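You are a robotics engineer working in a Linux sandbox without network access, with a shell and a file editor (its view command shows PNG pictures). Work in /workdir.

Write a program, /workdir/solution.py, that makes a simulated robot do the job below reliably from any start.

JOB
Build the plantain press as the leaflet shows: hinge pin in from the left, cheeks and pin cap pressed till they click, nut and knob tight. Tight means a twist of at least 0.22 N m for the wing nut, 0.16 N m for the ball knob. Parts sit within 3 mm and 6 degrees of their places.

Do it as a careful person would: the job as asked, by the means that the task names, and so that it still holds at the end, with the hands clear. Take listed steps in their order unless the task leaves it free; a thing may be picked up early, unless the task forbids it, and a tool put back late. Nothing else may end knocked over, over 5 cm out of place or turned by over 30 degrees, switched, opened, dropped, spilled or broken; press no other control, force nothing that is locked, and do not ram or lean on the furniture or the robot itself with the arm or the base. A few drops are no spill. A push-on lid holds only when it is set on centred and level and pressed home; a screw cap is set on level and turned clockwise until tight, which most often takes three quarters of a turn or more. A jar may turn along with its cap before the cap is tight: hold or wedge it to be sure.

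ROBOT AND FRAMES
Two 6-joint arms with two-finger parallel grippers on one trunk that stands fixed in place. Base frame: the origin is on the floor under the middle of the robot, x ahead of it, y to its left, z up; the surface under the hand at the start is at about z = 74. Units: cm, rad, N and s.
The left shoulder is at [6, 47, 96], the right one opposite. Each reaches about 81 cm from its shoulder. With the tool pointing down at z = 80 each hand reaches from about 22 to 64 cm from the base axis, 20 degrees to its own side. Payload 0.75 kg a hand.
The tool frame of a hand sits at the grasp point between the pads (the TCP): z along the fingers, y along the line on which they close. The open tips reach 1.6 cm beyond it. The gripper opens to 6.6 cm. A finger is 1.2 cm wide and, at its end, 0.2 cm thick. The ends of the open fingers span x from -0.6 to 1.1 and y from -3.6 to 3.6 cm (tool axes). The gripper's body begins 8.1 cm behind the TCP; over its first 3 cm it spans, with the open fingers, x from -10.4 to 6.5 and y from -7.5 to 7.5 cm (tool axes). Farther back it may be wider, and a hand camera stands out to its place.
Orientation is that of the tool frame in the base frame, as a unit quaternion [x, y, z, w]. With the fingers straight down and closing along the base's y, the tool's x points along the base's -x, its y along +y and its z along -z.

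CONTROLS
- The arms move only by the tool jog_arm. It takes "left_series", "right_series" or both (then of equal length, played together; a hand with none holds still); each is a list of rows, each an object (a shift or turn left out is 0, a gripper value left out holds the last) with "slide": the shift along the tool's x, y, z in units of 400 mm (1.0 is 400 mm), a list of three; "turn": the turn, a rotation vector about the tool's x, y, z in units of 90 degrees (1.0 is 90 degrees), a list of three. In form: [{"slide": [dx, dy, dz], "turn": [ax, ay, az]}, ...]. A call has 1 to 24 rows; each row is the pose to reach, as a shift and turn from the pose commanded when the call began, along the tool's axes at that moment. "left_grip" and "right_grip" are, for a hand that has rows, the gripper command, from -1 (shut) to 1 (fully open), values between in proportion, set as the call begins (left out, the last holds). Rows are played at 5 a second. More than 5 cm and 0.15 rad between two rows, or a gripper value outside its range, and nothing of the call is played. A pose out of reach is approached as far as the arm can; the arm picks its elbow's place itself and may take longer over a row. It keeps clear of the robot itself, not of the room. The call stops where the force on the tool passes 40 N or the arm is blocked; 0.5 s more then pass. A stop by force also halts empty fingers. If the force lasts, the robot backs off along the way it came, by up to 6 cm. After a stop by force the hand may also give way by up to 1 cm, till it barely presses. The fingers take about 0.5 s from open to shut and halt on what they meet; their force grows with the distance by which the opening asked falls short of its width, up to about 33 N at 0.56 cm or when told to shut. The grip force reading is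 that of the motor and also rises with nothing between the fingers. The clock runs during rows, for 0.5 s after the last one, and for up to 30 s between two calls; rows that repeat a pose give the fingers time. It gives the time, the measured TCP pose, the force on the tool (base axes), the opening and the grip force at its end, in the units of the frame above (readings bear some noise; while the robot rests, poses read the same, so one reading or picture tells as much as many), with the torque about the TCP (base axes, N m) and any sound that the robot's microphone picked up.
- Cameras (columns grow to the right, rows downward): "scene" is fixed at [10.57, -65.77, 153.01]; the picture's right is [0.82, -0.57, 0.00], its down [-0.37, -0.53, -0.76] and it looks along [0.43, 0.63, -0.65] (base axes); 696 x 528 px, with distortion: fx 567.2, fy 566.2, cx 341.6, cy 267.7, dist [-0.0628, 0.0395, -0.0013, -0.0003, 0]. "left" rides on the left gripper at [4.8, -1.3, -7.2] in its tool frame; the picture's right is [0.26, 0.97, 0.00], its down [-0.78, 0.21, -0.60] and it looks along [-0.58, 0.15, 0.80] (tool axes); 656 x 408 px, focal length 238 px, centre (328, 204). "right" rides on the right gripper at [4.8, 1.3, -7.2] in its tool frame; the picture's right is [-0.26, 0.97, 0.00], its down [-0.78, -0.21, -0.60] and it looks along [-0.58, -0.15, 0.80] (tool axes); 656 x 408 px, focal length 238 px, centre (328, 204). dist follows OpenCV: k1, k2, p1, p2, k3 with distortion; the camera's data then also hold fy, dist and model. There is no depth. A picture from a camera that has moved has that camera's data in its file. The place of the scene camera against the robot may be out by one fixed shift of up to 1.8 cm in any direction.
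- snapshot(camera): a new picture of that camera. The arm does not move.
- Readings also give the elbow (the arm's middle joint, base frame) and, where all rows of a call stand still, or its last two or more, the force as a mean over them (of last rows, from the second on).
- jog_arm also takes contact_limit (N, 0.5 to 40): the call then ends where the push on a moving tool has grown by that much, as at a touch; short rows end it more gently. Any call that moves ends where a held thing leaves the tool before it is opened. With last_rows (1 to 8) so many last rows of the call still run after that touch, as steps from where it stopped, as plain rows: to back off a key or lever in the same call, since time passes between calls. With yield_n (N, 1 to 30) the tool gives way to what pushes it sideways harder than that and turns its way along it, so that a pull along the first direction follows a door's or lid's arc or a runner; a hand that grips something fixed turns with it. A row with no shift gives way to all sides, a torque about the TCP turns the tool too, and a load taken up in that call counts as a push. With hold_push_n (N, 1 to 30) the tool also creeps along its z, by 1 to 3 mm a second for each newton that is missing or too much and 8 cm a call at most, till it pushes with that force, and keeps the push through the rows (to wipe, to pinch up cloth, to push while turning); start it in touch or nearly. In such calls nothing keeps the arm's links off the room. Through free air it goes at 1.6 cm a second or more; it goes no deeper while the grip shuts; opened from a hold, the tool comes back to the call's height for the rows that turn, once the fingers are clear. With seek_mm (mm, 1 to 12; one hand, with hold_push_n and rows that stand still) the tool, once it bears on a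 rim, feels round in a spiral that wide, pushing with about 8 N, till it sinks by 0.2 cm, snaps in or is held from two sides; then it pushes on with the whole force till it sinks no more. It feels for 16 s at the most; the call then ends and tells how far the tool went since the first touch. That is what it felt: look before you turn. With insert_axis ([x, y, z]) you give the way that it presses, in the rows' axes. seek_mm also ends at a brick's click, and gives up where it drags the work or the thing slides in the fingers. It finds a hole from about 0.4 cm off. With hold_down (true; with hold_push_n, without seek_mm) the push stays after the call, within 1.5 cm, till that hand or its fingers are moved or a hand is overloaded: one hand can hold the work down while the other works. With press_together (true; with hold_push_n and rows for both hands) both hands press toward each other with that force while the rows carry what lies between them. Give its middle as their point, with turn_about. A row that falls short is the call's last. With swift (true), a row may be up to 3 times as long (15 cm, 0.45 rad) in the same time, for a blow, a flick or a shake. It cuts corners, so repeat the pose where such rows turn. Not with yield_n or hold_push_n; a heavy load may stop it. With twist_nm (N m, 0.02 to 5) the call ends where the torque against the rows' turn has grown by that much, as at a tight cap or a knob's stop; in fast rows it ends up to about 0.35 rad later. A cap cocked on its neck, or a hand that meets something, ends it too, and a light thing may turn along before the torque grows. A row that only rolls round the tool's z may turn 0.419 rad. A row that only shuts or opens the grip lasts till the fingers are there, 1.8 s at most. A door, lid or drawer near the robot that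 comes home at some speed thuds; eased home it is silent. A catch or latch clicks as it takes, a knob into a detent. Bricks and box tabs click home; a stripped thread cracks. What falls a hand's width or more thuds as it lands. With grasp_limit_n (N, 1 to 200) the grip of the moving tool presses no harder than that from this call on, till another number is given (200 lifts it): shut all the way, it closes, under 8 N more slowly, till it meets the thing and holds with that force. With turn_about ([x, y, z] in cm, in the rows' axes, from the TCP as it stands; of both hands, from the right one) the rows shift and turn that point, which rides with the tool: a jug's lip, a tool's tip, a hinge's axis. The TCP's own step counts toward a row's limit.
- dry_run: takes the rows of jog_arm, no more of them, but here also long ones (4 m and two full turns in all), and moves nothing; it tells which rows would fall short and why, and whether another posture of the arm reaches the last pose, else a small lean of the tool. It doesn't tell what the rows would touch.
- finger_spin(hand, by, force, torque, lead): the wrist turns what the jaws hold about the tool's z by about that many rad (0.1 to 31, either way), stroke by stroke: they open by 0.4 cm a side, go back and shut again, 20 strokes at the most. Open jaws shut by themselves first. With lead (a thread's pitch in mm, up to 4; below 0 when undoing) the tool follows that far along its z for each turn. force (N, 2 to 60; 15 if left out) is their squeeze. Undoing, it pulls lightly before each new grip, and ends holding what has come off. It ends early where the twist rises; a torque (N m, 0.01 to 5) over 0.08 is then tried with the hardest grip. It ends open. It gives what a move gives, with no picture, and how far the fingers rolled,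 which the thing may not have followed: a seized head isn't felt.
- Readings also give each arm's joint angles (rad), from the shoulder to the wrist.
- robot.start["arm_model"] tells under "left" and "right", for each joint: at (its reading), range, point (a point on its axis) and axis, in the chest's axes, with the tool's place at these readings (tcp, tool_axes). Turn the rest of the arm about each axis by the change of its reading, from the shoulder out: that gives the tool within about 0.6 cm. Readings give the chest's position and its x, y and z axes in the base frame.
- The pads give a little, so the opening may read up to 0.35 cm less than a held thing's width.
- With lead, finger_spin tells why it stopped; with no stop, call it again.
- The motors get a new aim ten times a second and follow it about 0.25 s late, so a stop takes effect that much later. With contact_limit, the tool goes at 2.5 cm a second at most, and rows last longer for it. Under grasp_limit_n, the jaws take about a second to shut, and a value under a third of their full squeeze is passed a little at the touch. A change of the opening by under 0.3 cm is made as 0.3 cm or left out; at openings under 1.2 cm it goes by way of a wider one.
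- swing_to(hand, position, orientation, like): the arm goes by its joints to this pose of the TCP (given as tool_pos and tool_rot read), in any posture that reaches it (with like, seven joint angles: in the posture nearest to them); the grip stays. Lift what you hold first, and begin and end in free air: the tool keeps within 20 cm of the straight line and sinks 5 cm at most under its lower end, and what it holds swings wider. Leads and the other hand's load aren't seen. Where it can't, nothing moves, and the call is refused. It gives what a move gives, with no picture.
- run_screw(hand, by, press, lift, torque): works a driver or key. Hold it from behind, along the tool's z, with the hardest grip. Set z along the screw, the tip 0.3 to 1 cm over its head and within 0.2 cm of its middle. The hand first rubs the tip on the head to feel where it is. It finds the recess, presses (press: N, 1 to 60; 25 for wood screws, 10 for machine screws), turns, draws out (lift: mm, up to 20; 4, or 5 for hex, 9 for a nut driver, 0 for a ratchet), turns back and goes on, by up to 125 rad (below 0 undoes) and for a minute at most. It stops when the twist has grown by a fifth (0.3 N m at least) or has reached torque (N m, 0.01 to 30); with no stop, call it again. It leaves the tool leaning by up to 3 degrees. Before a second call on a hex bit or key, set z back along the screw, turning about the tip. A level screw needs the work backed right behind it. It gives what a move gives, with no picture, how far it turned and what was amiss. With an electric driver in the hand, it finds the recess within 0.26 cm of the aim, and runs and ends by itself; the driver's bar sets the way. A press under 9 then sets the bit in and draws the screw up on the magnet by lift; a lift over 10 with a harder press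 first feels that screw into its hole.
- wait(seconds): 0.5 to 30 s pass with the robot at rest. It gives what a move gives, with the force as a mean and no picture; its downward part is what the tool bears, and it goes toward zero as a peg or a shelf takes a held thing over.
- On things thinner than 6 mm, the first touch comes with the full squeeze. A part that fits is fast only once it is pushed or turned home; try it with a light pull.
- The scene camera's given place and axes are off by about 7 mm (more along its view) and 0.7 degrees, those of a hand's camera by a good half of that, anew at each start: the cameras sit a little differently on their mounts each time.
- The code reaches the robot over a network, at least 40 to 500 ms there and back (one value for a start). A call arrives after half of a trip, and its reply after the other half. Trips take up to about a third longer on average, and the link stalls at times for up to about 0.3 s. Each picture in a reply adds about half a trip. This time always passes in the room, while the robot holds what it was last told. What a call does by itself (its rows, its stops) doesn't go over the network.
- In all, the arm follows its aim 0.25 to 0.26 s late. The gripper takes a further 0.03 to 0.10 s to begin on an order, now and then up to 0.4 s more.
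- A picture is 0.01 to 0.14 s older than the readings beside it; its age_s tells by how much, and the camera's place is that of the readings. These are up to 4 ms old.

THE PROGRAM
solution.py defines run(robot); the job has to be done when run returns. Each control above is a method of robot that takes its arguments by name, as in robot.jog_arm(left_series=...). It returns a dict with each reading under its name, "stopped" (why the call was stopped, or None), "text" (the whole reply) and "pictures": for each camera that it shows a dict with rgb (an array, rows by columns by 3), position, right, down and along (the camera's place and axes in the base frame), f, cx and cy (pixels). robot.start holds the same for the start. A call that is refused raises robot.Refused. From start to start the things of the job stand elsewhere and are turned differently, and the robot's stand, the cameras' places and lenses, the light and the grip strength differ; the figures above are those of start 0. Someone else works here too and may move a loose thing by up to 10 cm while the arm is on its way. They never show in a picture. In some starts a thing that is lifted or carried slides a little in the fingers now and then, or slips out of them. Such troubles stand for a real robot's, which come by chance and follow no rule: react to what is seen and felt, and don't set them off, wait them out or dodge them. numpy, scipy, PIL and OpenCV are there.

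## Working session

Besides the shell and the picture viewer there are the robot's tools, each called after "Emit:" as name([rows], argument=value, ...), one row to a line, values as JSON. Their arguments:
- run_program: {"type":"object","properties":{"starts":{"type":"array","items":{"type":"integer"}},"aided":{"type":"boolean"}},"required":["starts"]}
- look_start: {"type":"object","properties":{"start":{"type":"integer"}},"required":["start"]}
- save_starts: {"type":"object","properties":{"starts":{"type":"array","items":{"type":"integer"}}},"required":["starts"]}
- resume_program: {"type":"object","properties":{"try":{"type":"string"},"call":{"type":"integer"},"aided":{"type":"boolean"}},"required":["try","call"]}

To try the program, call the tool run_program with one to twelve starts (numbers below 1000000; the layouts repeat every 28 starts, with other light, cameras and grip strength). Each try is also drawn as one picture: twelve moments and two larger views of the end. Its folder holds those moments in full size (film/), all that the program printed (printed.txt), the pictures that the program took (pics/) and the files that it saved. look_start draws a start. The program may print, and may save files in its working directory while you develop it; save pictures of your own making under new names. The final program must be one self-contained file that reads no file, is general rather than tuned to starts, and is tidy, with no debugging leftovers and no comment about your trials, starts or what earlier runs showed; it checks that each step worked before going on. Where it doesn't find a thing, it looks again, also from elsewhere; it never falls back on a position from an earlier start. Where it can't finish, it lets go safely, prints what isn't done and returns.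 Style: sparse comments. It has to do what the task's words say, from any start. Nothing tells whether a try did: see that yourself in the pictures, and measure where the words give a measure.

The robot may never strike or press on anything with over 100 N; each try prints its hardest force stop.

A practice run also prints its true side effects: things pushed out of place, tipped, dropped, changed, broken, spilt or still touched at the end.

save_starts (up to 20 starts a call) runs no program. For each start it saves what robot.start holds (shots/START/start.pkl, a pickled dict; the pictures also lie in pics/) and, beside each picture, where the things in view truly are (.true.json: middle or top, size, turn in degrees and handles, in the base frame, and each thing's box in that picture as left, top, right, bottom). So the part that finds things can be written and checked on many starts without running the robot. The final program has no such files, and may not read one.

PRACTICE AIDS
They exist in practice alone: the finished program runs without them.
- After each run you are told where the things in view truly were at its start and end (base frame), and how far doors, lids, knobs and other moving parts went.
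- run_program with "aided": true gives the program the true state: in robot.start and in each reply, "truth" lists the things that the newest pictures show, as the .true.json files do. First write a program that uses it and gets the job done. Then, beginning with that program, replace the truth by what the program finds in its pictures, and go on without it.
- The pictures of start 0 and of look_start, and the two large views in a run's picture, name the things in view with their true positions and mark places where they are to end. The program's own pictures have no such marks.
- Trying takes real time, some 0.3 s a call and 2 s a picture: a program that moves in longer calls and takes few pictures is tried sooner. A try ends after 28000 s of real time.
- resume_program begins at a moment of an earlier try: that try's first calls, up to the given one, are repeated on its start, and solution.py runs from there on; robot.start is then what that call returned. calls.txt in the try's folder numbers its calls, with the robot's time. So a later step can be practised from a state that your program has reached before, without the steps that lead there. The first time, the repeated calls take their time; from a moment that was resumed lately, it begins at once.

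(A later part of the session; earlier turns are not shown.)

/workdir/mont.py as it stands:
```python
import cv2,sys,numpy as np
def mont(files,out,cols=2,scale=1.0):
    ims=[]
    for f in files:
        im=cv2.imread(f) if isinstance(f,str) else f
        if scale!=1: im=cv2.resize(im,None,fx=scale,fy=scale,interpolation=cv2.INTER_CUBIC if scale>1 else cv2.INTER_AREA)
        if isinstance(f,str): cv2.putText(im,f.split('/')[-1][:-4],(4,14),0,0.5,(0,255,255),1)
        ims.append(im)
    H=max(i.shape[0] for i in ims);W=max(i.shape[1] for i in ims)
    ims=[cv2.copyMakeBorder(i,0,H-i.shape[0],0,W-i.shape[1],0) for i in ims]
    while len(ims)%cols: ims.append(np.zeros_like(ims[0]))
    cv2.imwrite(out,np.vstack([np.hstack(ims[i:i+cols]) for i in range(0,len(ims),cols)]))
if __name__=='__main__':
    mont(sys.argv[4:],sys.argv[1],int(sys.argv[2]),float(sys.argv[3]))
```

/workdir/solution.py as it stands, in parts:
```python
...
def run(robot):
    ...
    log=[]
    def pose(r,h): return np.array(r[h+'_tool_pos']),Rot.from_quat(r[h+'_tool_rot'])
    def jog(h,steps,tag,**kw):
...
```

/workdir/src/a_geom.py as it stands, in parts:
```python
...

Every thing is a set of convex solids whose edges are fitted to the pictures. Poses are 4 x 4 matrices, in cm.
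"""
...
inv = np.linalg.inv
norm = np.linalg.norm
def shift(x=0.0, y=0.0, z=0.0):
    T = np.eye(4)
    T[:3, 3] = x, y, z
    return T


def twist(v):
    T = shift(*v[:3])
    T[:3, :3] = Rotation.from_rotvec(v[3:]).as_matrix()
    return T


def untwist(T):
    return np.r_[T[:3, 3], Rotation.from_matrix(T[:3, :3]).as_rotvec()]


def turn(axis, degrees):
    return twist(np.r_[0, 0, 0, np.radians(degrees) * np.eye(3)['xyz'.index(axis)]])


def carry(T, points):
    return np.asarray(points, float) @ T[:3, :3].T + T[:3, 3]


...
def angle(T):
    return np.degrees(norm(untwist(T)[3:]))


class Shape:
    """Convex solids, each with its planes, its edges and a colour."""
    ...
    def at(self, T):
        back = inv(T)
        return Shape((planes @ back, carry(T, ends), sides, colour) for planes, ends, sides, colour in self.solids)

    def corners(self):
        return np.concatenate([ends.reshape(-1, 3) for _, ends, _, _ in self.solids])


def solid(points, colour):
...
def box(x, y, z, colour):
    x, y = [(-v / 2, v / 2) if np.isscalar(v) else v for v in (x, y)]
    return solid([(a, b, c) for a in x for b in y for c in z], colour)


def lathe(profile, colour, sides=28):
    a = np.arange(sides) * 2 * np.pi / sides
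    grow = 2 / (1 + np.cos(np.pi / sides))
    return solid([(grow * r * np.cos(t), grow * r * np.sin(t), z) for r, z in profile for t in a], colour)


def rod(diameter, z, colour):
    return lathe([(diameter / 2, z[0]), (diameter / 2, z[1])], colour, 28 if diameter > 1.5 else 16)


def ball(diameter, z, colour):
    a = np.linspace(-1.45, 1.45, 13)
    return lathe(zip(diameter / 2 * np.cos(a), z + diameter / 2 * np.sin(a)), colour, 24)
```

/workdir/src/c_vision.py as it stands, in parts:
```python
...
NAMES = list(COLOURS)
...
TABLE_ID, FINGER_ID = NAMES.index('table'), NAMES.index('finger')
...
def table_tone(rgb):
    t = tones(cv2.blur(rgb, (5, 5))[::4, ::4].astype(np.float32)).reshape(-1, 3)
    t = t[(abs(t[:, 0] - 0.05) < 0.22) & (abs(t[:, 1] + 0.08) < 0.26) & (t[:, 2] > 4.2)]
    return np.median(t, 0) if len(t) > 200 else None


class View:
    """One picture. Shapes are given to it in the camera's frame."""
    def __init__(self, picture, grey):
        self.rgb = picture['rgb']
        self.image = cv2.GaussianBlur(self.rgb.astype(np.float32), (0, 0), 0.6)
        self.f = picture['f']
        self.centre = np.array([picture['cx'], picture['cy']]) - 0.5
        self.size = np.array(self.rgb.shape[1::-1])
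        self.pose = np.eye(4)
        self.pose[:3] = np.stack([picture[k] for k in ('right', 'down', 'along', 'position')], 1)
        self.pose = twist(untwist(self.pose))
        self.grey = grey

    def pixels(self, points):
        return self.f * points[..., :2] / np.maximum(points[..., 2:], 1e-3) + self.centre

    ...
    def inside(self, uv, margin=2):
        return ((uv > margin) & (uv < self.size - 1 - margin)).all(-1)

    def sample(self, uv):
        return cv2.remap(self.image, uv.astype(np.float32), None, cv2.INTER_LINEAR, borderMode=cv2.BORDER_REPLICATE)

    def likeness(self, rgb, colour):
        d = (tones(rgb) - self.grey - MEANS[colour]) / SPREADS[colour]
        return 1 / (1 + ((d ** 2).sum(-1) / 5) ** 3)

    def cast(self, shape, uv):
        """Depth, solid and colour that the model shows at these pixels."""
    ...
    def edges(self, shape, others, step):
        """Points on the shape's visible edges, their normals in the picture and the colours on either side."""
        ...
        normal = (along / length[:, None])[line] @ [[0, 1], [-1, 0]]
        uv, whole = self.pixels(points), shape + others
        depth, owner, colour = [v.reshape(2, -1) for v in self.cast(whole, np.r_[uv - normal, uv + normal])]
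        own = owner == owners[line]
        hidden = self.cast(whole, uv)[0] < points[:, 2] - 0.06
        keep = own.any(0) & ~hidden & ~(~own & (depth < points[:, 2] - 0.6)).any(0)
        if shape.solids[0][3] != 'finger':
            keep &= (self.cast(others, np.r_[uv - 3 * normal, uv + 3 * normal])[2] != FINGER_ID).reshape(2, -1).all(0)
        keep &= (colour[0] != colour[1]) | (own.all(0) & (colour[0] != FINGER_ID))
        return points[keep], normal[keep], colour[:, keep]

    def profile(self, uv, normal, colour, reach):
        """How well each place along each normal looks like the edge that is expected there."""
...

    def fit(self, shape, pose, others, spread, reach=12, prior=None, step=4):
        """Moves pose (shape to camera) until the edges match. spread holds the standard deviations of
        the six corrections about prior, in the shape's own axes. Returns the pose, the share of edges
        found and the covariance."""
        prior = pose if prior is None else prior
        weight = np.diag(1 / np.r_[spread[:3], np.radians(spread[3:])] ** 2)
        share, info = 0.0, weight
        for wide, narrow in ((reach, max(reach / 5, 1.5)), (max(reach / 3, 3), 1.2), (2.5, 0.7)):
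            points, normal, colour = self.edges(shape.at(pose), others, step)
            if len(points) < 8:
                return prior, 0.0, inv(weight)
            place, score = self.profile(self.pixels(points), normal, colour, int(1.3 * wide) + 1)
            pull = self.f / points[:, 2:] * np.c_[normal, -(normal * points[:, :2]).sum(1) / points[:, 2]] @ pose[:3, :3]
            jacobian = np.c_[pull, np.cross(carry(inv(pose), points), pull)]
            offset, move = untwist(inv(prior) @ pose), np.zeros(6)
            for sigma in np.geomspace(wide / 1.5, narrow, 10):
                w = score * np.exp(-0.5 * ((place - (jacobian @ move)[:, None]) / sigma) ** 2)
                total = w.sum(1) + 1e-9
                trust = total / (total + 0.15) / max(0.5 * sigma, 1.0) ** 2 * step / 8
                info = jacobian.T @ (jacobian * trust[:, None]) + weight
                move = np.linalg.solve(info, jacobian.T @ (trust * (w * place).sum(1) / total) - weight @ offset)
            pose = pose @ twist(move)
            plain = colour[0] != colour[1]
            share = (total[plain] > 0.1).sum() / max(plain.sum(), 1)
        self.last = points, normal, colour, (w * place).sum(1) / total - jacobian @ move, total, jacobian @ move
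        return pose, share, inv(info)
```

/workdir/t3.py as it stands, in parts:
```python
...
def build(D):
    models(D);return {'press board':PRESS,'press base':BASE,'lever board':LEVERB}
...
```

```bash
cd /workdir
cat > src/b_models.py <<'E'

TABLE = 74.0
TRUNK_FRONT = 19.0
ALONG_Y = turn('x', -90)


def finger(side):
    blade = [(x, y, 1.524) for x in (0.825, -0.15) for y in (0, 0.213)]
    blade += [(1.8, 0.55, -3.94), (-2.72, 0.712, -5.556), (1.824, 2.4, -3.447), (-2, 3, -5.8)]
    knuckle = [(1.756 + 0.974 * np.cos(a), y - 0.097 * np.sin(a), -5.223 + 0.974 * np.sin(a) + 0.099 * y)
               for y in (0.75, 2.637) for a in np.arange(32) * np.pi / 16]
    root = [(x, y, z) for x, z in ((2.4, -5.9), (2.4, -7.0), (-2.4, -5.9), (-2.4, -8.0)) for y in (0.9, 2.7)]
    return [solid(np.multiply(points, [1, side, 1]), 'finger') for points in (blade, knuckle, root)]


FINGERS = finger(-1), finger(1)


def fingers(width, pieces=(0, 1, 2)):
    return sum((FINGERS[k][i].at(shift(0, (k - 0.5) * width)) for k in (0, 1) for i in pieces), Shape())


def wing(side):
    outline = ((0.8, 0.5), (1.6, 0.75), (2.05, 1.4), (1.95, 1.95), (1.6, 2.1), (1.2, 1.9), (0.8, 1.2))
    return solid([(x, side * y, z) for y, z in outline for x in (-0.18, 0.18)], 'steel')


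CHEEK = (box(4.4, 1.4, (1.5, 8.0), 'green') + box(2.95, 1.0, (0, 1.5), 'green')
         + rod(0.92, (-0.71, 0.71), 'slot').at(shift(z=6.1) @ ALONG_Y))
RACK = box(5.2, 2.5, (1.0, 2.9), 'oak')
SHAPES = {
    'base': (box(24, 12, (0, 2.4), 'green') + rod(4.6, (2.4, 2.41), 'slot').at(shift(1.0))
             + rod(1.28, (2.4, 2.41), 'slot').at(shift(-5.5))
             + box(3.05, 1.07, (2.4, 2.41), 'slot').at(shift(8.5, 2.62))
             + box(3.05, 1.07, (2.4, 2.41), 'slot').at(shift(8.5, -2.62))),
    'press board': (box(25, 24, (0.1, 1.05), 'oak') + RACK.at(shift(7.5, 8.5)) + RACK.at(shift(7.5, 2.5))
                    + rod(2.2, (1.0, 2.7), 'oak').at(shift(-8, 6))),
    'lever board': box(25, 24, (0.1, 1.05), 'oak'),
    'right cheek': CHEEK,
    'left cheek': CHEEK,
    'cup': rod(5.8, (0.6, 2.6), 'white') + rod(4.5, (0, 0.6), 'white'),
    'stop': lathe(((1.09, 1.3), (1.09, 4.55), (0.95, 4.7)), 'black') + rod(1.2, (0, 1.3), 'black'),
    'punch': (rod(4.42, (1.45, 3.0), 'beech') + rod(3.4, (0, 1.45), 'beech') + box(1.2, 1.2, (3.0, 4.75), 'steel')
              + rod(0.78, (4.75, 7.25), 'steel')),
    'lever': (box((-13.58, 9.27), 3.59, (0, 2.2), 'beech') + box(1.33, 1.33, (2.2, 2.21), 'bore')
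              + rod(0.92, (-1.81, 1.81), 'bore').at(shift(7.5, 0, 1.1) @ ALONG_Y)
              + rod(0.74, (2.2, 3.8), 'steel').at(shift(-11.8))),
    'pin': (rod(0.74, (-7.9, 0), 'steel') + rod(1.75, (0, 1.2), 'steel')).at(ALONG_Y),
    'cap': rod(1.96, (-1.75, 0), 'red').at(ALONG_Y),
    'washer': rod(2.7, (0, 0.5), 'brass') + rod(0.95, (0.5, 0.51), 'bore'),
    'nut': rod(1.72, (0, 1.25), 'steel') + rod(0.85, (1.25, 1.26), 'bore') + wing(-1) + wing(1),
    'knob': ball(3.7, 3.15, 'black') + lathe(((1.1, 0), (1.2, 1.9)), 'black'),
}
HOLDERS = ['base', 'press board', 'lever board']

# Part: its board, its place on that board, its place on the base.
PARTS = {
    'right cheek': ('press board', (7.5, 2.5, 1.4), (8.5, -2.62, 0.9)),
    'left cheek': ('press board', (7.5, 8.5, 1.4), (8.5, 2.62, 0.9)),
    'cup': ('press board', (7.5, -6, 1.3), (1, 0, 1.8)),
    'stop': ('press board', (-8, 6, 1.4), (-5.5, 0, 1.1)),
    'punch': ('press board', (-7, -6, 1.2), (1, 0, 2.9)),
    'lever': ('lever board', (1.8, -7.5, 2.2), (1, 0, 5.9)),
    'pin': ('press board', (-0.5, 6.27, 2.8), (8.5, 3.32, 7.0)),
    'cap': ('lever board', (-8, 8.4, 2.2), (8.5, -3.32, 7.0)),
    'washer': ('lever board', (-8, 1, 2.12), (1, 0, 8.1)),
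    'nut': ('lever board', (0, 6, 1.2), (1, 0, 8.6)),
    'knob': ('lever board', (7.5, 4.5, 1.2), (-10.8, 0, 8.1)),
}
E
python3 - <<'E'
s=open('/workdir/src/c_vision.py').read()
s=s[:s.index("    def fit(")]+'''    def fit(self, shape, prior, spread, others, reach, start=None, step=4):
        """Moves the shape's pose until its edges match. spread is the covariance of the prior, in the shape's
        own axes. Returns the pose, the share of the edges that were found and the covariance."""
        pose, weight = prior if start is None else start, inv(spread)
        for wide, narrow in ((reach, max(reach / 5, 1.5)), (max(reach / 3, 3), 1.2), (2.5, 0.7)):
            points, normal, colour = self.edges(shape.at(pose), others, step)
            if len(points) < 8:
                return prior, 0.0, spread
            place, score = self.profile(self.pixels(points), normal, colour, int(1.3 * wide) + 1)
            pull = self.f / points[:, 2:] * np.c_[normal, -(normal * points[:, :2]).sum(1) / points[:, 2]]
            pull = pull @ pose[:3, :3]
            jacobian = np.c_[pull, np.cross(carry(inv(pose), points), pull)]
            offset, move = untwist(inv(prior) @ pose), np.zeros(6)
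            for sigma in np.geomspace(wide / 1.5, narrow, 10):
                w = score * np.exp(-0.5 * ((place - (jacobian @ move)[:, None]) / sigma) ** 2)
                total = w.sum(1) + 1e-9
                trust = total / (total + 0.15) / max(0.5 * sigma, 1.0) ** 2 * step / 8
                info = jacobian.T @ (jacobian * trust[:, None]) + weight
                move = np.linalg.solve(info, jacobian.T @ (trust * (w * place).sum(1) / total) - weight @ offset)
            pose = pose @ twist(move)
        plain = colour[0] != colour[1]
        return pose, (total[plain] > 0.1).sum() / max(plain.sum(), 8), inv(info)

    def candidates(self, camera, shape, others, yaws, count):
        """Likely places of a thing that lies on the table, from a plan view of its first solid's colour."""
        cell, corner = 0.4, np.array([15.0, -45.0])
        body = Shape(shape.solids[:1]).corners()
        plan = corner + cell * np.stack(np.meshgrid(np.arange(190), np.arange(270), indexing='ij'), -1)
        points = carry(inv(camera), np.dstack([plan, np.full(plan.shape[:2], TABLE + 0.75 * body[:, 2].max())]))
        uv = self.pixels(points)
        seen = self.inside(uv) & (points[..., 2] > 3)
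        seen[seen] = self.cast(others, uv[seen])[2] != FINGER_ID
        match = self.likeness(self.sample(uv), NAMES.index(shape.solids[0][3]))
        match = np.where(seen, 2 * match - 1, 0).astype(np.float32)
        half, found = int(norm(body[:, :2], axis=1).max() / cell) + 6, []
        for yaw in yaws:
            outline = cv2.convexHull((carry(turn('z', yaw), body)[:, 1::-1] / cell + half).round().astype(np.int32))
            inner = cv2.fillConvexPoly(np.zeros((2 * half + 1,) * 2, np.float32), outline, 1)
            rim = cv2.dilate(inner, np.ones((7, 7))) - inner
            score = cv2.filter2D(match, -1, inner / inner.sum() - 0.5 * rim / rim.sum(), borderType=cv2.BORDER_CONSTANT)
            peaks = (score == cv2.dilate(score, np.ones((half, half)))) & (score > 0.3)
            found += [(s, *xy, yaw) for s, xy in zip(score[peaks], plan[peaks])]
        best = []
        for _, x, y, yaw in sorted(found, reverse=True):
            if len(best) < count and all(np.hypot(x - a, y - b) > half * cell / 2 for a, b, _ in best):
                best.append((x, y, yaw))
        return best

'''
s=s.replace("        keep &= (colour[0] != colour[1]) | (own.all(0) & (colour[0] != FINGER_ID))\n","        keep &= (colour != FINGER_ID).any(0)\n")
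s=s.replace("""        self.pose = np.eye(4)
        self.pose[:3] = np.stack([picture[k] for k in ('right', 'down', 'along', 'position')], 1)
        self.pose = twist(untwist(self.pose))
""","""        self.pose = frame(*[picture[k] for k in ('right', 'down', 'along', 'position')])
""")
open('/workdir/src/c_vision.py','w').write(s)
s=open('/workdir/src/a_geom.py').read()
s=s.replace('''def carry(T''','''def frame(x, y, z, origin):
    T = shift(*origin)
    T[:3, :3] = Rotation.from_matrix(np.stack([x, y, z], 1)).as_matrix()
    return T


def flat(x, y, yaw):
    return shift(x, y, TABLE) @ turn('z', yaw)


def between(A, B, s):
    T = A @ twist(s * untwist(inv(A) @ B))
    return T


def spreads(lengths, degrees):
    return np.diag(np.r_[np.broadcast_to(lengths, 3), np.radians(np.broadcast_to(degrees, 3))] ** 2)


def carry(T''').replace('''    T = A @ twist(s * untwist(inv(A) @ B))
    return T
''','''    return A @ twist(s * untwist(inv(A) @ B))
''')
open('/workdir/src/a_geom.py','w').write(s)
E
cat > src/d_arm.py <<'E'

class Trouble(Exception):
    pass


DOWN = turn('y', 180)
JOINTS = [0, 1, 3, 4, 5, 6]
STIFFNESS = np.array([60, 370, 320, 15, 52, 15.0])
FULL_OPENING = 6.6


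def hand(x, y, z, yaw=0.0, tilt=0.0):
    """Tool pose with the fingers down, leaning by tilt toward the heading yaw, where its camera looks."""
    return shift(x, y, z) @ turn('z', yaw) @ turn('y', -tilt) @ DOWN


class Arm:
    """Moves in true poses: it makes up for the joints' offsets (fix) and for their friction (slack)."""

    def __init__(self, robot, side):
        self.robot, self.side = robot, side
        model, chest = robot.start['arm_model'][side], np.array(robot.start['chest position'])
        self.zero, self.limits = np.array(model['at'])[JOINTS], np.array(model['range'])[JOINTS]
        self.points = np.array(model['point'])[JOINTS] + chest
        self.axes = np.array(model['axis'])[JOINTS]
        self.axes /= norm(self.axes, axis=1)[:, None]
        self.tool = frame(*np.array(model['tool_axes']), model['tcp'] + chest)
        self.fix = np.zeros(9)
        self.slack = np.c_[np.zeros(6), [6.5, 11, 9, 2, 3, 6]] * 1e-3
        self.doubt = np.tile(np.diag([5e-3, 3e-3]) ** 2, (6, 1, 1))
        self.read(robot.start)
        self.aim = self.forward(self.q)[0]
        picture = robot.start['pictures'][side]
        self.mount = inv(self.aim) @ View(picture, None).pose
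        self.grey = table_tone(picture['rgb'])
        self.held, self.in_hand = None, None

    def forward(self, q):
        T, axes, points = np.eye(4), [], []
        for axis, point, change in zip(self.axes, self.points, q - self.zero):
            axes.append(T[:3, :3] @ axis)
            points.append(carry(T, point))
            T = T @ shift(*point) @ twist(np.r_[0, 0, 0, axis * change]) @ shift(*-point)
        T = T @ self.tool
        return T, np.c_[np.cross(axes, T[:3, 3] - points), axes].T

    def backward(self, goal, q):
        scale = np.r_[1, 1, 1, 20, 20, 20]
        for _ in range(25):
            T, jacobian = self.forward(q)
            error, jacobian = scale * np.r_[goal[:3, 3] - T[:3, 3], untwist(goal @ inv(T))[3:]], scale[:, None] * jacobian
            if norm(error) < 1e-3:
                break
            step = np.linalg.solve(jacobian.T @ jacobian + 0.02 * np.eye(6), jacobian.T @ error)
            q = q + step / max(1, abs(step).max() / 0.3)
        return q

    def joints(self, goal, near):
        return self.backward(shift(*-self.fix[6:]) @ goal, near + self.fix[:6]) - self.fix[:6]

    def true_pose(self, q, fix):
        return shift(*fix[6:]) @ self.forward(q + fix[:6])[0]

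    @property
    def pose(self):
        return self.true_pose(self.q, self.fix)

    def stretch(self, goal):
        """Distance from the shoulder to the wrist; the straight arm has 60.6."""
        return norm(carry(goal, [0, 0, -20]) - self.points[1] - self.fix[6:])

    def read(self, reply):
        key = self.side + '_'
        T = shift(*reply[key + 'tool_pos'])
        T[:3, :3] = Rotation.from_quat(reply[key + 'tool_rot']).as_matrix()
        self.q = self.backward(T, np.array(reply[key + 'joint angles'])[JOINTS])
        self.width = reply[key + 'width']
        self.force = np.array(reply.get(key + 'mean force', reply[key + 'ft_force']))
        self.moment = np.array(reply[key + 'moment'])

    def series(self, aims):
        poses = [self.forward(q)[0] for q in aims]
        rows = [untwist(inv(self.aim) @ T) for T in poses]
        return [{'slide': (v[:3] / 40).tolist(), 'turn': (v[3:] / (np.pi / 2)).tolist()} for v in rows], poses[-1]

    def after(self, reply, aim):
        self.read(reply)
        self.aim = aim
        if reply['stopped']:
            self.aim = self.forward(self.q + self.slack[:, 0])[0]
            self.doubt[:, 0, 0] += 5e-3 ** 2

    def play(self, aims, **options):
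        """Sends joint aims, at most 24 to a call. Returns the text of the replies and why they stopped."""
        text = ''
        for part in np.array_split(aims, -(-len(aims) // 22)):
            rows, aim = self.series(part)
            reply = self.robot.jog_arm(**{self.side + '_series': rows}, **options)
            self.after(reply, aim)
            text += reply['text']
            if reply['stopped']:
                break
        return text, reply['stopped']

    def path(self, goals, pace):
        """Joint aims along straight lines, each ahead of its joint by the friction; also the last joints."""
        start, q, way, aims = self.pose, self.q, np.zeros(6), []
        for goal in goals:
            move = untwist(inv(start) @ goal)
            count = int(max(norm(move[:3]) / pace, norm(move[3:]) / 0.08, 0) * 1.25) + 1
            for s in np.arange(1, count + 1) / count:
                q, last = self.joints(between(start, goal, s - 0.25 * np.sin(2 * np.pi * s) / (2 * np.pi)), q), q
                way = np.clip(way + (q - last) / 8e-4, -1, 1)
                aims.append(q + self.slack[:, 0] + way * self.slack[:, 1])
            start = goal
        if norm(self.true_pose(q, self.fix)[:3, 3] - start[:3, 3]) > 0.5:
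            raise Trouble(f'the {self.side} hand cannot reach {start[:3, 3].round()}')
        return aims, q, way

    def move(self, *goals, pace=2.5, free=True, **options):
        aims, q, way = self.path(goals, pace)
        travel = abs(q - self.q)
        rest = q + self.slack[:, 0] + 0.3 * way * self.slack[:, 1]
        text, stopped = self.play(np.array(aims + [aims[-1]] * 2 + [rest]), **options)
        if free and not stopped:
            self.doubt[:, 0, 0] += (3e-4 + 4e-3 * min(travel.max(), 0.7)) ** 2
            self.doubt[:, 1, 1] += 2e-4 ** 2
            for j in np.flatnonzero(abs(way) == 1):
                h = np.array([1, way[j]])
                gain = self.doubt[j] @ h / (h @ self.doubt[j] @ h + 1e-3 ** 2)
                self.slack[j] += gain * np.clip(q[j] - self.q[j], -0.02, 0.02)
                self.doubt[j] -= np.outer(gain, h @ self.doubt[j])
            self.slack[:, 1] = np.clip(self.slack[:, 1], 5e-4, 0.03)
        return text, stopped

    def miss(self, goal, point=(0, 0, 0)):
        pose = self.pose
        return norm(carry(pose, point) - carry(goal, point)) + 0.03 * angle(inv(pose) @ goal)

    def settle(self, goal, within=0.05, point=(0, 0, 0)):
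        for _ in range(4):
            if self.miss(goal, point) < within:
                break
            self.move(goal, pace=1.0)

    def leaning(self, q, force):
        """Joint aims that press with this force (base axes) on what holds the tool at q."""
        push = self.forward(q)[1][:3].T @ force / 100 / STIFFNESS
        return q + self.slack[:, 0] + push

    def grip(self, opening, rows=4, **options):
        options[self.side + '_grip'] = float(np.clip(2 * opening / FULL_OPENING - 1, -1, 1))
        return self.play(np.array([self.q + self.slack[:, 0]] * rows), **options)

E
cat > src/e_scene.py <<'E'

class Scene:
    """Where things are. A Kalman filter holds both arms' offsets and the places of the base and the boards."""

    def __init__(self, robot):
        self.robot = robot
        self.left, self.right = Arm(robot, 'left'), Arm(robot, 'right')
        self.state = np.zeros(18 + 3 * len(HOLDERS))
        self.left.fix, self.right.fix = self.state[:9], self.state[9:18]
        arm = np.r_[np.radians([1.2, 0.7, 0.7, 3.5, 2.5, 2.5]), 0.4, 0.4, 0.3]
        self.doubt = np.diag(np.r_[arm, arm, np.ones(3 * len(HOLDERS))] ** 2)
        self.found = set()
        self.sits = {part: (board, shift(*place)) for part, (board, place, _) in PARTS.items()}

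    def slots(self, holder):
        return 18 + 3 * HOLDERS.index(holder) + np.arange(3)

    def pose(self, holder):
        return flat(*self.state[self.slots(holder)])

    def unsure(self, holder, length, degrees):
        i = self.slots(holder)
        self.doubt[i, i] += np.array([length, length, degrees]) ** 2

    def shape(self, holder, without=None):
        parts = [SHAPES[p].at(T) for p, (on, T) in self.sits.items() if on == holder and p != without]
        return sum(parts, SHAPES[holder])

    def snap(self, arm):
        picture = self.robot.snapshot(camera=arm.side)['pictures'][arm.side]
        return View(picture, arm.grey)

    def surroundings(self, arm, without=(), held=True):
        """What the hand's camera should see, in its own frame."""
        near = fingers(arm.width)
        if held and arm.held:
            near += SHAPES[arm.held].at(arm.in_hand)
        far = [self.shape(h).at(self.pose(h)) for h in self.found if h not in without]
        return near.at(inv(arm.mount)) + sum(far, Shape()).at(inv(arm.pose @ arm.mount))

    def calibrate(self, arm):
        """Finds the camera's place on the hand from the outline of the fingers."""
        given, spread, fits = inv(arm.mount), spreads(0.4, 0.3), []
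        for opening in (2.5, 4.5, 3.5, 5.5):
            arm.grip(opening)
            view = self.snap(arm)
            view.grey = arm.grey = table_tone(view.rgb)
            tries = []
            for depth in (-0.6, 0, 0.6):
                pose = view.fit(fingers(arm.width, (0,)), given, spread, Shape(), 28, given @ shift(z=depth))[0]
                root = fingers(arm.width, (2,)).at(pose)
                tries.append(view.fit(fingers(arm.width, (0, 1)), given, spread, root, 8, pose))
            pose, share, _ = max(tries, key=lambda t: t[1])
            for other in fits:
                if share > 0.6 and norm(untwist(inv(other) @ pose)[:3]) < 0.08:
                    arm.mount = inv(between(other, pose, 0.5))
                    return
            fits.append(pose)
        raise Trouble(f'the {arm.side} camera does not show its fingers clearly')

    def match(self, arm, view, holder, place, extra, reach):
        """Fits a holder that is expected at place. Returns the share of its edges found, its pose in the
        camera's frame and a function that enters the result in the filter."""
        slots = np.r_[np.arange(9) + 9 * (arm is self.right), self.slots(holder)]

        def predict(v):
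            return inv(arm.true_pose(arm.q, v[:9]) @ twist(v[12:]) @ arm.mount) @ flat(*v[9:12])

        values = np.r_[arm.fix, place, np.zeros(6)]
        prior = predict(values)
        slopes = np.stack([untwist(inv(prior) @ predict(values + 1e-4 * e)) / 1e-4 for e in np.eye(18)], 1)
        H = np.zeros((6, len(self.state)))
        H[:, slots] = slopes[:, :12]
        doubt = self.doubt.copy()
        doubt[slots[9:], slots[9:]] += np.array([extra[0], extra[0], extra[1]]) ** 2
        spread = H @ doubt @ H.T + slopes[:, 12:] @ spreads(0.08, 0.3) @ slopes[:, 12:].T
        pose, share, left = view.fit(self.shape(holder), prior, spread, self.surroundings(arm, [holder]), reach)

        def accept():
            gain = doubt @ H.T @ inv(spread)
            self.state[slots[9:]] = place
            self.state += gain @ untwist(inv(prior) @ pose)
            self.doubt = doubt - gain @ (spread - left) @ gain.T
            self.found.add(holder)
            return arm.pose @ arm.mount @ pose

        return share, pose, accept

    def search(self, arm, view, holder):
        shape, tries = self.shape(holder), []
        yaws, turns = (range(-90, 90, 4), (0, 180)) if holder == 'base' else (range(-45, 45, 4), (0, 90, 180, 270))
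        for x, y, yaw in view.candidates(arm.pose @ arm.mount, shape, fingers(arm.width).at(inv(arm.mount)), yaws, 3):
            for more in turns:
                share, _, accept = self.match(arm, view, holder, (x, y, yaw + more), (3, 6), 16)
                tries.append((share - 0.02 * (more > 0), accept))
        share, accept = max(tries, key=lambda t: t[0], default=(0, None))
        return accept() if share > 0.65 else None

    def look(self, arm, holder, view=None):
        """The holder's pose as this hand sees it now, or None."""
        view = view or self.snap(arm)
        if holder in self.found:
            for extra, reach in (((0.1, 0.4), 10), ((1.0, 4), 30)):
                share, _, accept = self.match(arm, view, holder, self.state[self.slots(holder)].copy(), extra, reach)
                if share > 0.6:
                    return accept()
        return self.search(arm, view, holder)

E
cat > dev.py <<'E'
import glob,pickle,json,os,sys
for f in sorted(glob.glob('/workdir/src/[a-y]_*.py')): exec(compile(open(f).read(),f,'exec'))
from mont import mont
np.set_printoptions(precision=2,suppress=True,linewidth=170)
def overlay(v,items,s=2,crop=None,gamma=1.0):
    im=(255*(v.rgb[...,::-1]/255.)**gamma).astype(np.uint8)
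    im=cv2.resize(im,None,fx=s,fy=s,interpolation=cv2.INTER_CUBIC)
    for k,(shape,others) in enumerate(items):
        P,n,c=v.edges(shape,others,5/s)
        for u in v.pixels(P): cv2.circle(im,(int((u[0]+.5)*s),int((u[1]+.5)*s)),1 if s>3 else 0,[(255,255,0),(255,0,255),(0,255,255)][k%3],-1)
    if crop is not None: im=im[max(0,int(crop[1]*s)):int(crop[3]*s),max(0,int(crop[0]*s)):int(crop[2]*s)]
    return im
def tool_pose(r,h):
    T=shift(*r[h+'_tool_pos']);T[:3,:3]=Rotation.from_quat(r[h+'_tool_rot']).as_matrix();return T
def true_pose(t): return shift(t['centre'][0],t['centre'][1],74)@turn('z',t['yaw']+90)
E
cat > dbg.py <<'E'

# ---- development hooks ----
import pickle, time, traceback
np.set_printoptions(precision=2, suppress=True, linewidth=170)
FITS, CLOCK, NSNAP = [], [0, 0], [0]
_fit, _snap = View.fit, Scene.snap
def fit_(self, shape, prior, spread, others, reach, start=None, step=4):
    r = _fit(self, shape, prior, spread, others, reach, start, step)
    if shape.solids[0][3] != 'finger':
        self.fits.append((shape.solids, prior, spread, others.solids, reach, r[0], r[1]))
        self.fits[:] = self.fits[-6:]
    return r
def snap_(self, arm):
    v = _snap(self, arm); v.fits = []
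    FITS.append(dict(call=CLOCK[0], side=arm.side, rgb=v.rgb, grey=v.grey, fits=v.fits, mount=arm.mount, width=arm.width, pose=arm.pose, held=arm.held))
    return v
View.fit, Scene.snap = fit_, snap_
def note(*a):
    print(f'[{CLOCK[0]} {CLOCK[1]:.0f}s v{len(FITS)-1}]', *[round(float(x), 2) if isinstance(x, (float, np.floating)) else x for x in a], flush=True)
def dg(T):
    v = untwist(T); return np.r_[v[:3], np.degrees(v[3:])]
class Spy:
    def __init__(s, r): s.r = r; s.start = r.start; s.Refused = r.Refused; s.last = r.start
    def __getattr__(s, n):
        def f(**k):
            out = getattr(s.r, n)(**k); CLOCK[0] += 1; CLOCK[1] = out.get('clock', CLOCK[1])
            if 'clock' in out: s.last = out
            extra = [l for l in out['text'].split('\n') if not l.startswith(('clock', 'left_', 'right_', 'chest', 'left joints', 'right joints', 'taken', 'stops so far'))]
            if extra: note('ROBOT', n, extra)
            return out
        return f
def dump():
    for f in FITS: f['rgb'] = cv2.imencode('.png', f['rgb'])[1] if f['rgb'].ndim == 3 else f['rgb']
    pickle.dump(FITS, open('fits.pkl', 'wb'))
def run(robot):
    try: main(Spy(robot))
    except Exception: traceback.print_exc(file=__import__('sys').stdout)
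    finally: dump()
E
cat > build.sh <<'E'
#!/bin/bash
# usage: build.sh [main file]   (no argument: final program)
cd /workdir; if [ -n "$1" ]; then cat src/[a-y]_*.py dbg.py $1 > solution.py; else cat src/[a-y]_*.py | grep -v '^ *note(' > solution.py; fi; python3 -m py_compile solution.py
E
chmod +x build.sh
cat > show.py <<'E'
exec(open('/workdir/dev.py').read())
def load(run):
    return pickle.load(open(glob.glob(f'/workdir/runs/{run}*/fits.pkl')[-1],'rb'))
def view(f):
    v=View(dict(rgb=cv2.imdecode(f['rgb'],1),f=237.6,cx=328.,cy=204.,right=[1,0,0],down=[0,1,0],along=[0,0,1],position=[0,0,0]),f['grey']);return v
if __name__=='__main__':
    F=load(sys.argv[1]);s=float(sys.argv[2]);crop=eval(sys.argv[3]);ims=[]
    for k in sys.argv[4:]:
        f=F[int(k)];v=view(f);last={}
        for t in f['fits']: last[len(t[0]),t[0][0][3]]=t
        im=overlay(v,[(Shape(t[0]).at(t[5]),Shape(t[3])) for t in last.values()],s,crop,.8)
        cv2.putText(im,f"{k} "+' '.join('%.2f'%t[6] for t in f['fits']),(3,14),0,.5,(0,0,255),1);ims.append(im)
    mont(ims,'/workdir/v/a.png',max(1,min(len(ims),int(1400//ims[0].shape[1]))))
E
cat > m1.py <<'E'
def main(robot):
    S=Scene(robot);L,R=S.left,S.right
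    for arm,s,b in ((L,1,'press board'),(R,-1,'lever board')):
        arm.move(hand(40,s*30,98,-s*10,-5))
        S.calibrate(arm);note(arm.side,dg(arm.mount),arm.grey)
        arm.grip(6.6)
        arm.move(hand(50,s*27,100,-s*15,5))
        v=S.snap(arm)
        for h in (b,'base'):
            T=S.look(arm,h,v);note(h,None if T is None else dg(T))
        note(S.state)
    B=S.pose('base')
    for g in (hand(-5,0,16,0,15),hand(0,4.15,8,0,25)):
        L.move(B@g);note('miss',dg(inv(B@g)@L.pose));B=S.look(L,'base');note(dg(B),S.state[:9])
    rng=np.random.default_rng(0)
    for k in range(12):
        g=B@shift(*rng.uniform(-.3,.3,3))@hand(0,4.15,6,0,25)
        e=[]
        for i in range(3):
            L.move(g,pace=1);e.append(g[:3,3]-L.pose[:3,3])
        note(*e,L.slack[:,1]*1000)
    L.grip(5.2)
    g=hand(1-.4,4.15,2.4+1.0,0,25)
    for dz in (1.5,1.0):
        L.settle(B@shift(z=dz)@g);B=S.look(L,'base');note(dg(inv(B@shift(z=dz)@g)@L.pose))
    L.move(B@g,pace=.3,free=False);note(dg(inv(B@g)@L.pose),L.force)
    B=S.look(L,'base');note(dg(inv(B@g)@L.pose))
    L.grip(0,6);note(L.width,L.force)
    B=S.look(L,'base');note(dg(inv(B@g)@L.pose));G=inv(B)@L.pose
    for x,y,yaw in ((52,11,3),(42,11,3),(34,9.5,8)):
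        L.move(flat(x,y,yaw)@G,pace=1,free=False);note(L.width,L.force,L.moment)
        S.state[18:21]=x,y,yaw;S.unsure('base',1,4)
        B=S.look(L,'base');note(dg(B),dg(inv(G)@inv(B)@L.pose))
    L.grip(5.2);L.move(shift(z=10)@L.pose);B=S.look(L,'base');note(dg(B))
E
./build.sh m1.py
```

```text
(no output)
```

Emit:
run_program(starts=[0])

```text
start 0: the program ran to its end; ended at 125 s after 79 calls; force stops 0; side effects: press base is still touched; picture: runs/008_start0/film.png
truly, at the start (base frame, cm): press base middle [58.1, 11.1, 75.2], turned -87.0 degrees; lever stop middle [44.3, 41.8, 77.7], turned -89.0 degrees; cup mould middle [60.1, 30.2, 76.6], turned -89.0 degrees; punch middle [45.6, 29.9, 78.8], turned -89.0 degrees; press lever middle [48.5, -17.2, 78.1], turned -92.0 degrees; hinge pin middle [51.8, 38.9, 76.8], turned 1.0 degrees; thick washer middle [41.1, -8.4, 76.3], turned -92.0 degrees; hinge cheek middle [59.8, 44.7, 79.4], turned -89.0 degrees; hinge cheek middle [59.9, 38.7, 79.4], turned -89.0 degrees; pin cap middle [41.3, -1.9, 76.2], turned -2.0 degrees; wing nut middle [49.3, -3.7, 76.3], turned -92.0 degrees; ball knob middle [56.7, -5.4, 77.7], turned -92.0 degrees; press board middle [52.5, 36.0, 75.4], turned -89.0 degrees; lever board middle [49.1, -9.7, 75.4], turned -92.0 degrees
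truly, at the end (base frame, cm): press base middle [54.3, 12.9, 75.2], turned -84.0 degrees; lever stop middle [44.3, 41.8, 77.7], turned -89.0 degrees; cup mould middle [60.1, 30.2, 76.6], turned -89.0 degrees; punch middle [45.6, 29.9, 78.8], turned -89.0 degrees; press lever middle [48.5, -17.2, 78.1], turned -92.0 degrees; hinge pin middle [51.8, 38.9, 76.8], turned 1.0 degrees; hinge cheek middle [59.8, 44.7, 79.4], turned -89.0 degrees; hinge cheek middle [59.9, 38.7, 79.4], turned -89.0 degrees; wing nut middle [49.3, -3.7, 76.3], turned -92.0 degrees; ball knob middle [56.7, -5.4, 77.7], turned -92.0 degrees; press board middle [52.5, 36.0, 75.4], turned -89.0 degrees; lever board middle [49.1, -9.7, 75.4], turned -92.0 degrees; press leaflet middle [79.0, -27.6, 87.3], turned -87.0 degrees
 v9] [-0.06  0.08  0.03] [-0.05  0.03  0.03] [ 0.17 -0.13  0.3 ] [5.04 8.69 3.92 1.45 2.21 3.68]
[30 47s v9] [0.07 0.02 0.57] [ 0.08 -0.21  0.35] [-0.09 -0.03  0.05] [ 5.05 12.55  4.77  4.84  0.57  6.18]
[33 52s v9] [ 0.06  0.28 -0.35] [-0.08  0.05 -0.16] [-0.05  0.1  -0.09] [ 5.77 13.83  4.53  2.8   0.5   5.1 ]
[36 56s v9] [-0.01 -0.08 -0.16] [ 0.09 -0.12  0.2 ] [-0.05  0.04  0.04] [ 5.38 14.66  5.74  3.08  0.5   5.75]
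[39 61s v9] [ 0.15 -0.02  0.16] [-0.05  0.12  0.08] [ 0.07 -0.02 -0.06] [ 5.34 13.47  5.07  3.53  0.62  3.82]
[42 66s v9] [-0.15 -0.02 -0.  ] [-0.1   0.05  0.03] [ 0.11 -0.09 -0.  ] [ 5.4  14.23  6.43  3.08  1.36  4.19]
[45 71s v9] [ 0.14 -0.03 -0.17] [-0.05  0.05 -0.02] [ 0.04 -0.03 -0.03] [ 5.55 14.98  6.3   2.33  2.23  4.15]
[48 76s v9] [-0.09  0.02  0.02] [-0.04  0.07  0.03] [-0.02  0.08  0.02] [ 5.55 14.96  7.12  2.94  5.36  3.52]
[51 80s v9] [ 0.06  0.09 -0.24] [0.01 0.01 0.05] [ 0.06 -0.02  0.14] [ 6.12 15.58  5.87  1.44  3.07  3.3 ]
[54 85s v9] [ 0.06 -0.17  0.15] [-0.05 -0.04  0.06] [-0.07  0.06  0.  ] [ 6.38 15.9   6.14  0.8   4.55  3.58]
[57 90s v9] [-0.    0.08 -0.08] [ 0.07 -0.12  0.2 ] [ 0.04 -0.15  0.06] [ 6.07 15.66  4.82  1.29  2.27  3.91]
[60 95s v9] [-0.09  0.14 -0.03] [-0.01 -0.07 -0.04] [-0.1   0.03 -0.1 ] [ 6.07 15.54  4.31  2.01  0.5   3.49]
[66 103s v10] [ 0.04 -0.02  0.14  0.46 -0.09  0.09]
[71 110s v11] [ 0.1  -0.05  0.1   0.04  0.04  0.03]
[72 113s v11] [ 0.14  0.1   0.16 -0.24  0.16  0.32] [-2.5  1.8 -0.2]
[73 113s v12] [ 0.1   0.04  0.18 -0.14  0.08  0.23]
[74 116s v12] 3.71 [ 4.52 -3.31  0.11]
[75 116s v13] [-0.05  0.01  0.19  0.09 -0.12 -0.18]
[76 120s v13] ROBOT jog_arm ['stopped in row 12 (left hand): the held thing left the tool; the commanded pose is now the measured one']
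[76 120s v13] 0.0 [-1.4  1.3  0.2] [-0.02 -0.06 -0.07]
[77 120s v14] [59.48 13.47 74.04 -0.01  0.01  7.1 ] [ 6.07 -2.02 -4.01  2.53 -1.25  3.75]
[78 125s v14] 0.0 [ 4.6 -1.3  4.4] [ 0.1  -0.05  0.03]
Traceback (most recent call last):
  File "solution.py", line 654, in run
    try: main(Spy(robot))
         ~~~~^^^^^^^^^^^^
  File "solution.py", line 689, in main
    B=S.look(L,'base');note(dg(B),dg(inv(G)@inv(B)@L.pose))
                            ~~^^^
  File "solution.py", line 639, in dg
    v = untwist(T); return np.r_[v[:3], np.degrees(v[3:])]
  File "solution.py", line 27, in untwist
    return np.r_[T[:3, 3], Rotation.from_matrix(T[:3, :3]).as_rotvec()]
                 ~^^^^^^^
TypeError: 'NoneType' object is not subscriptable
```

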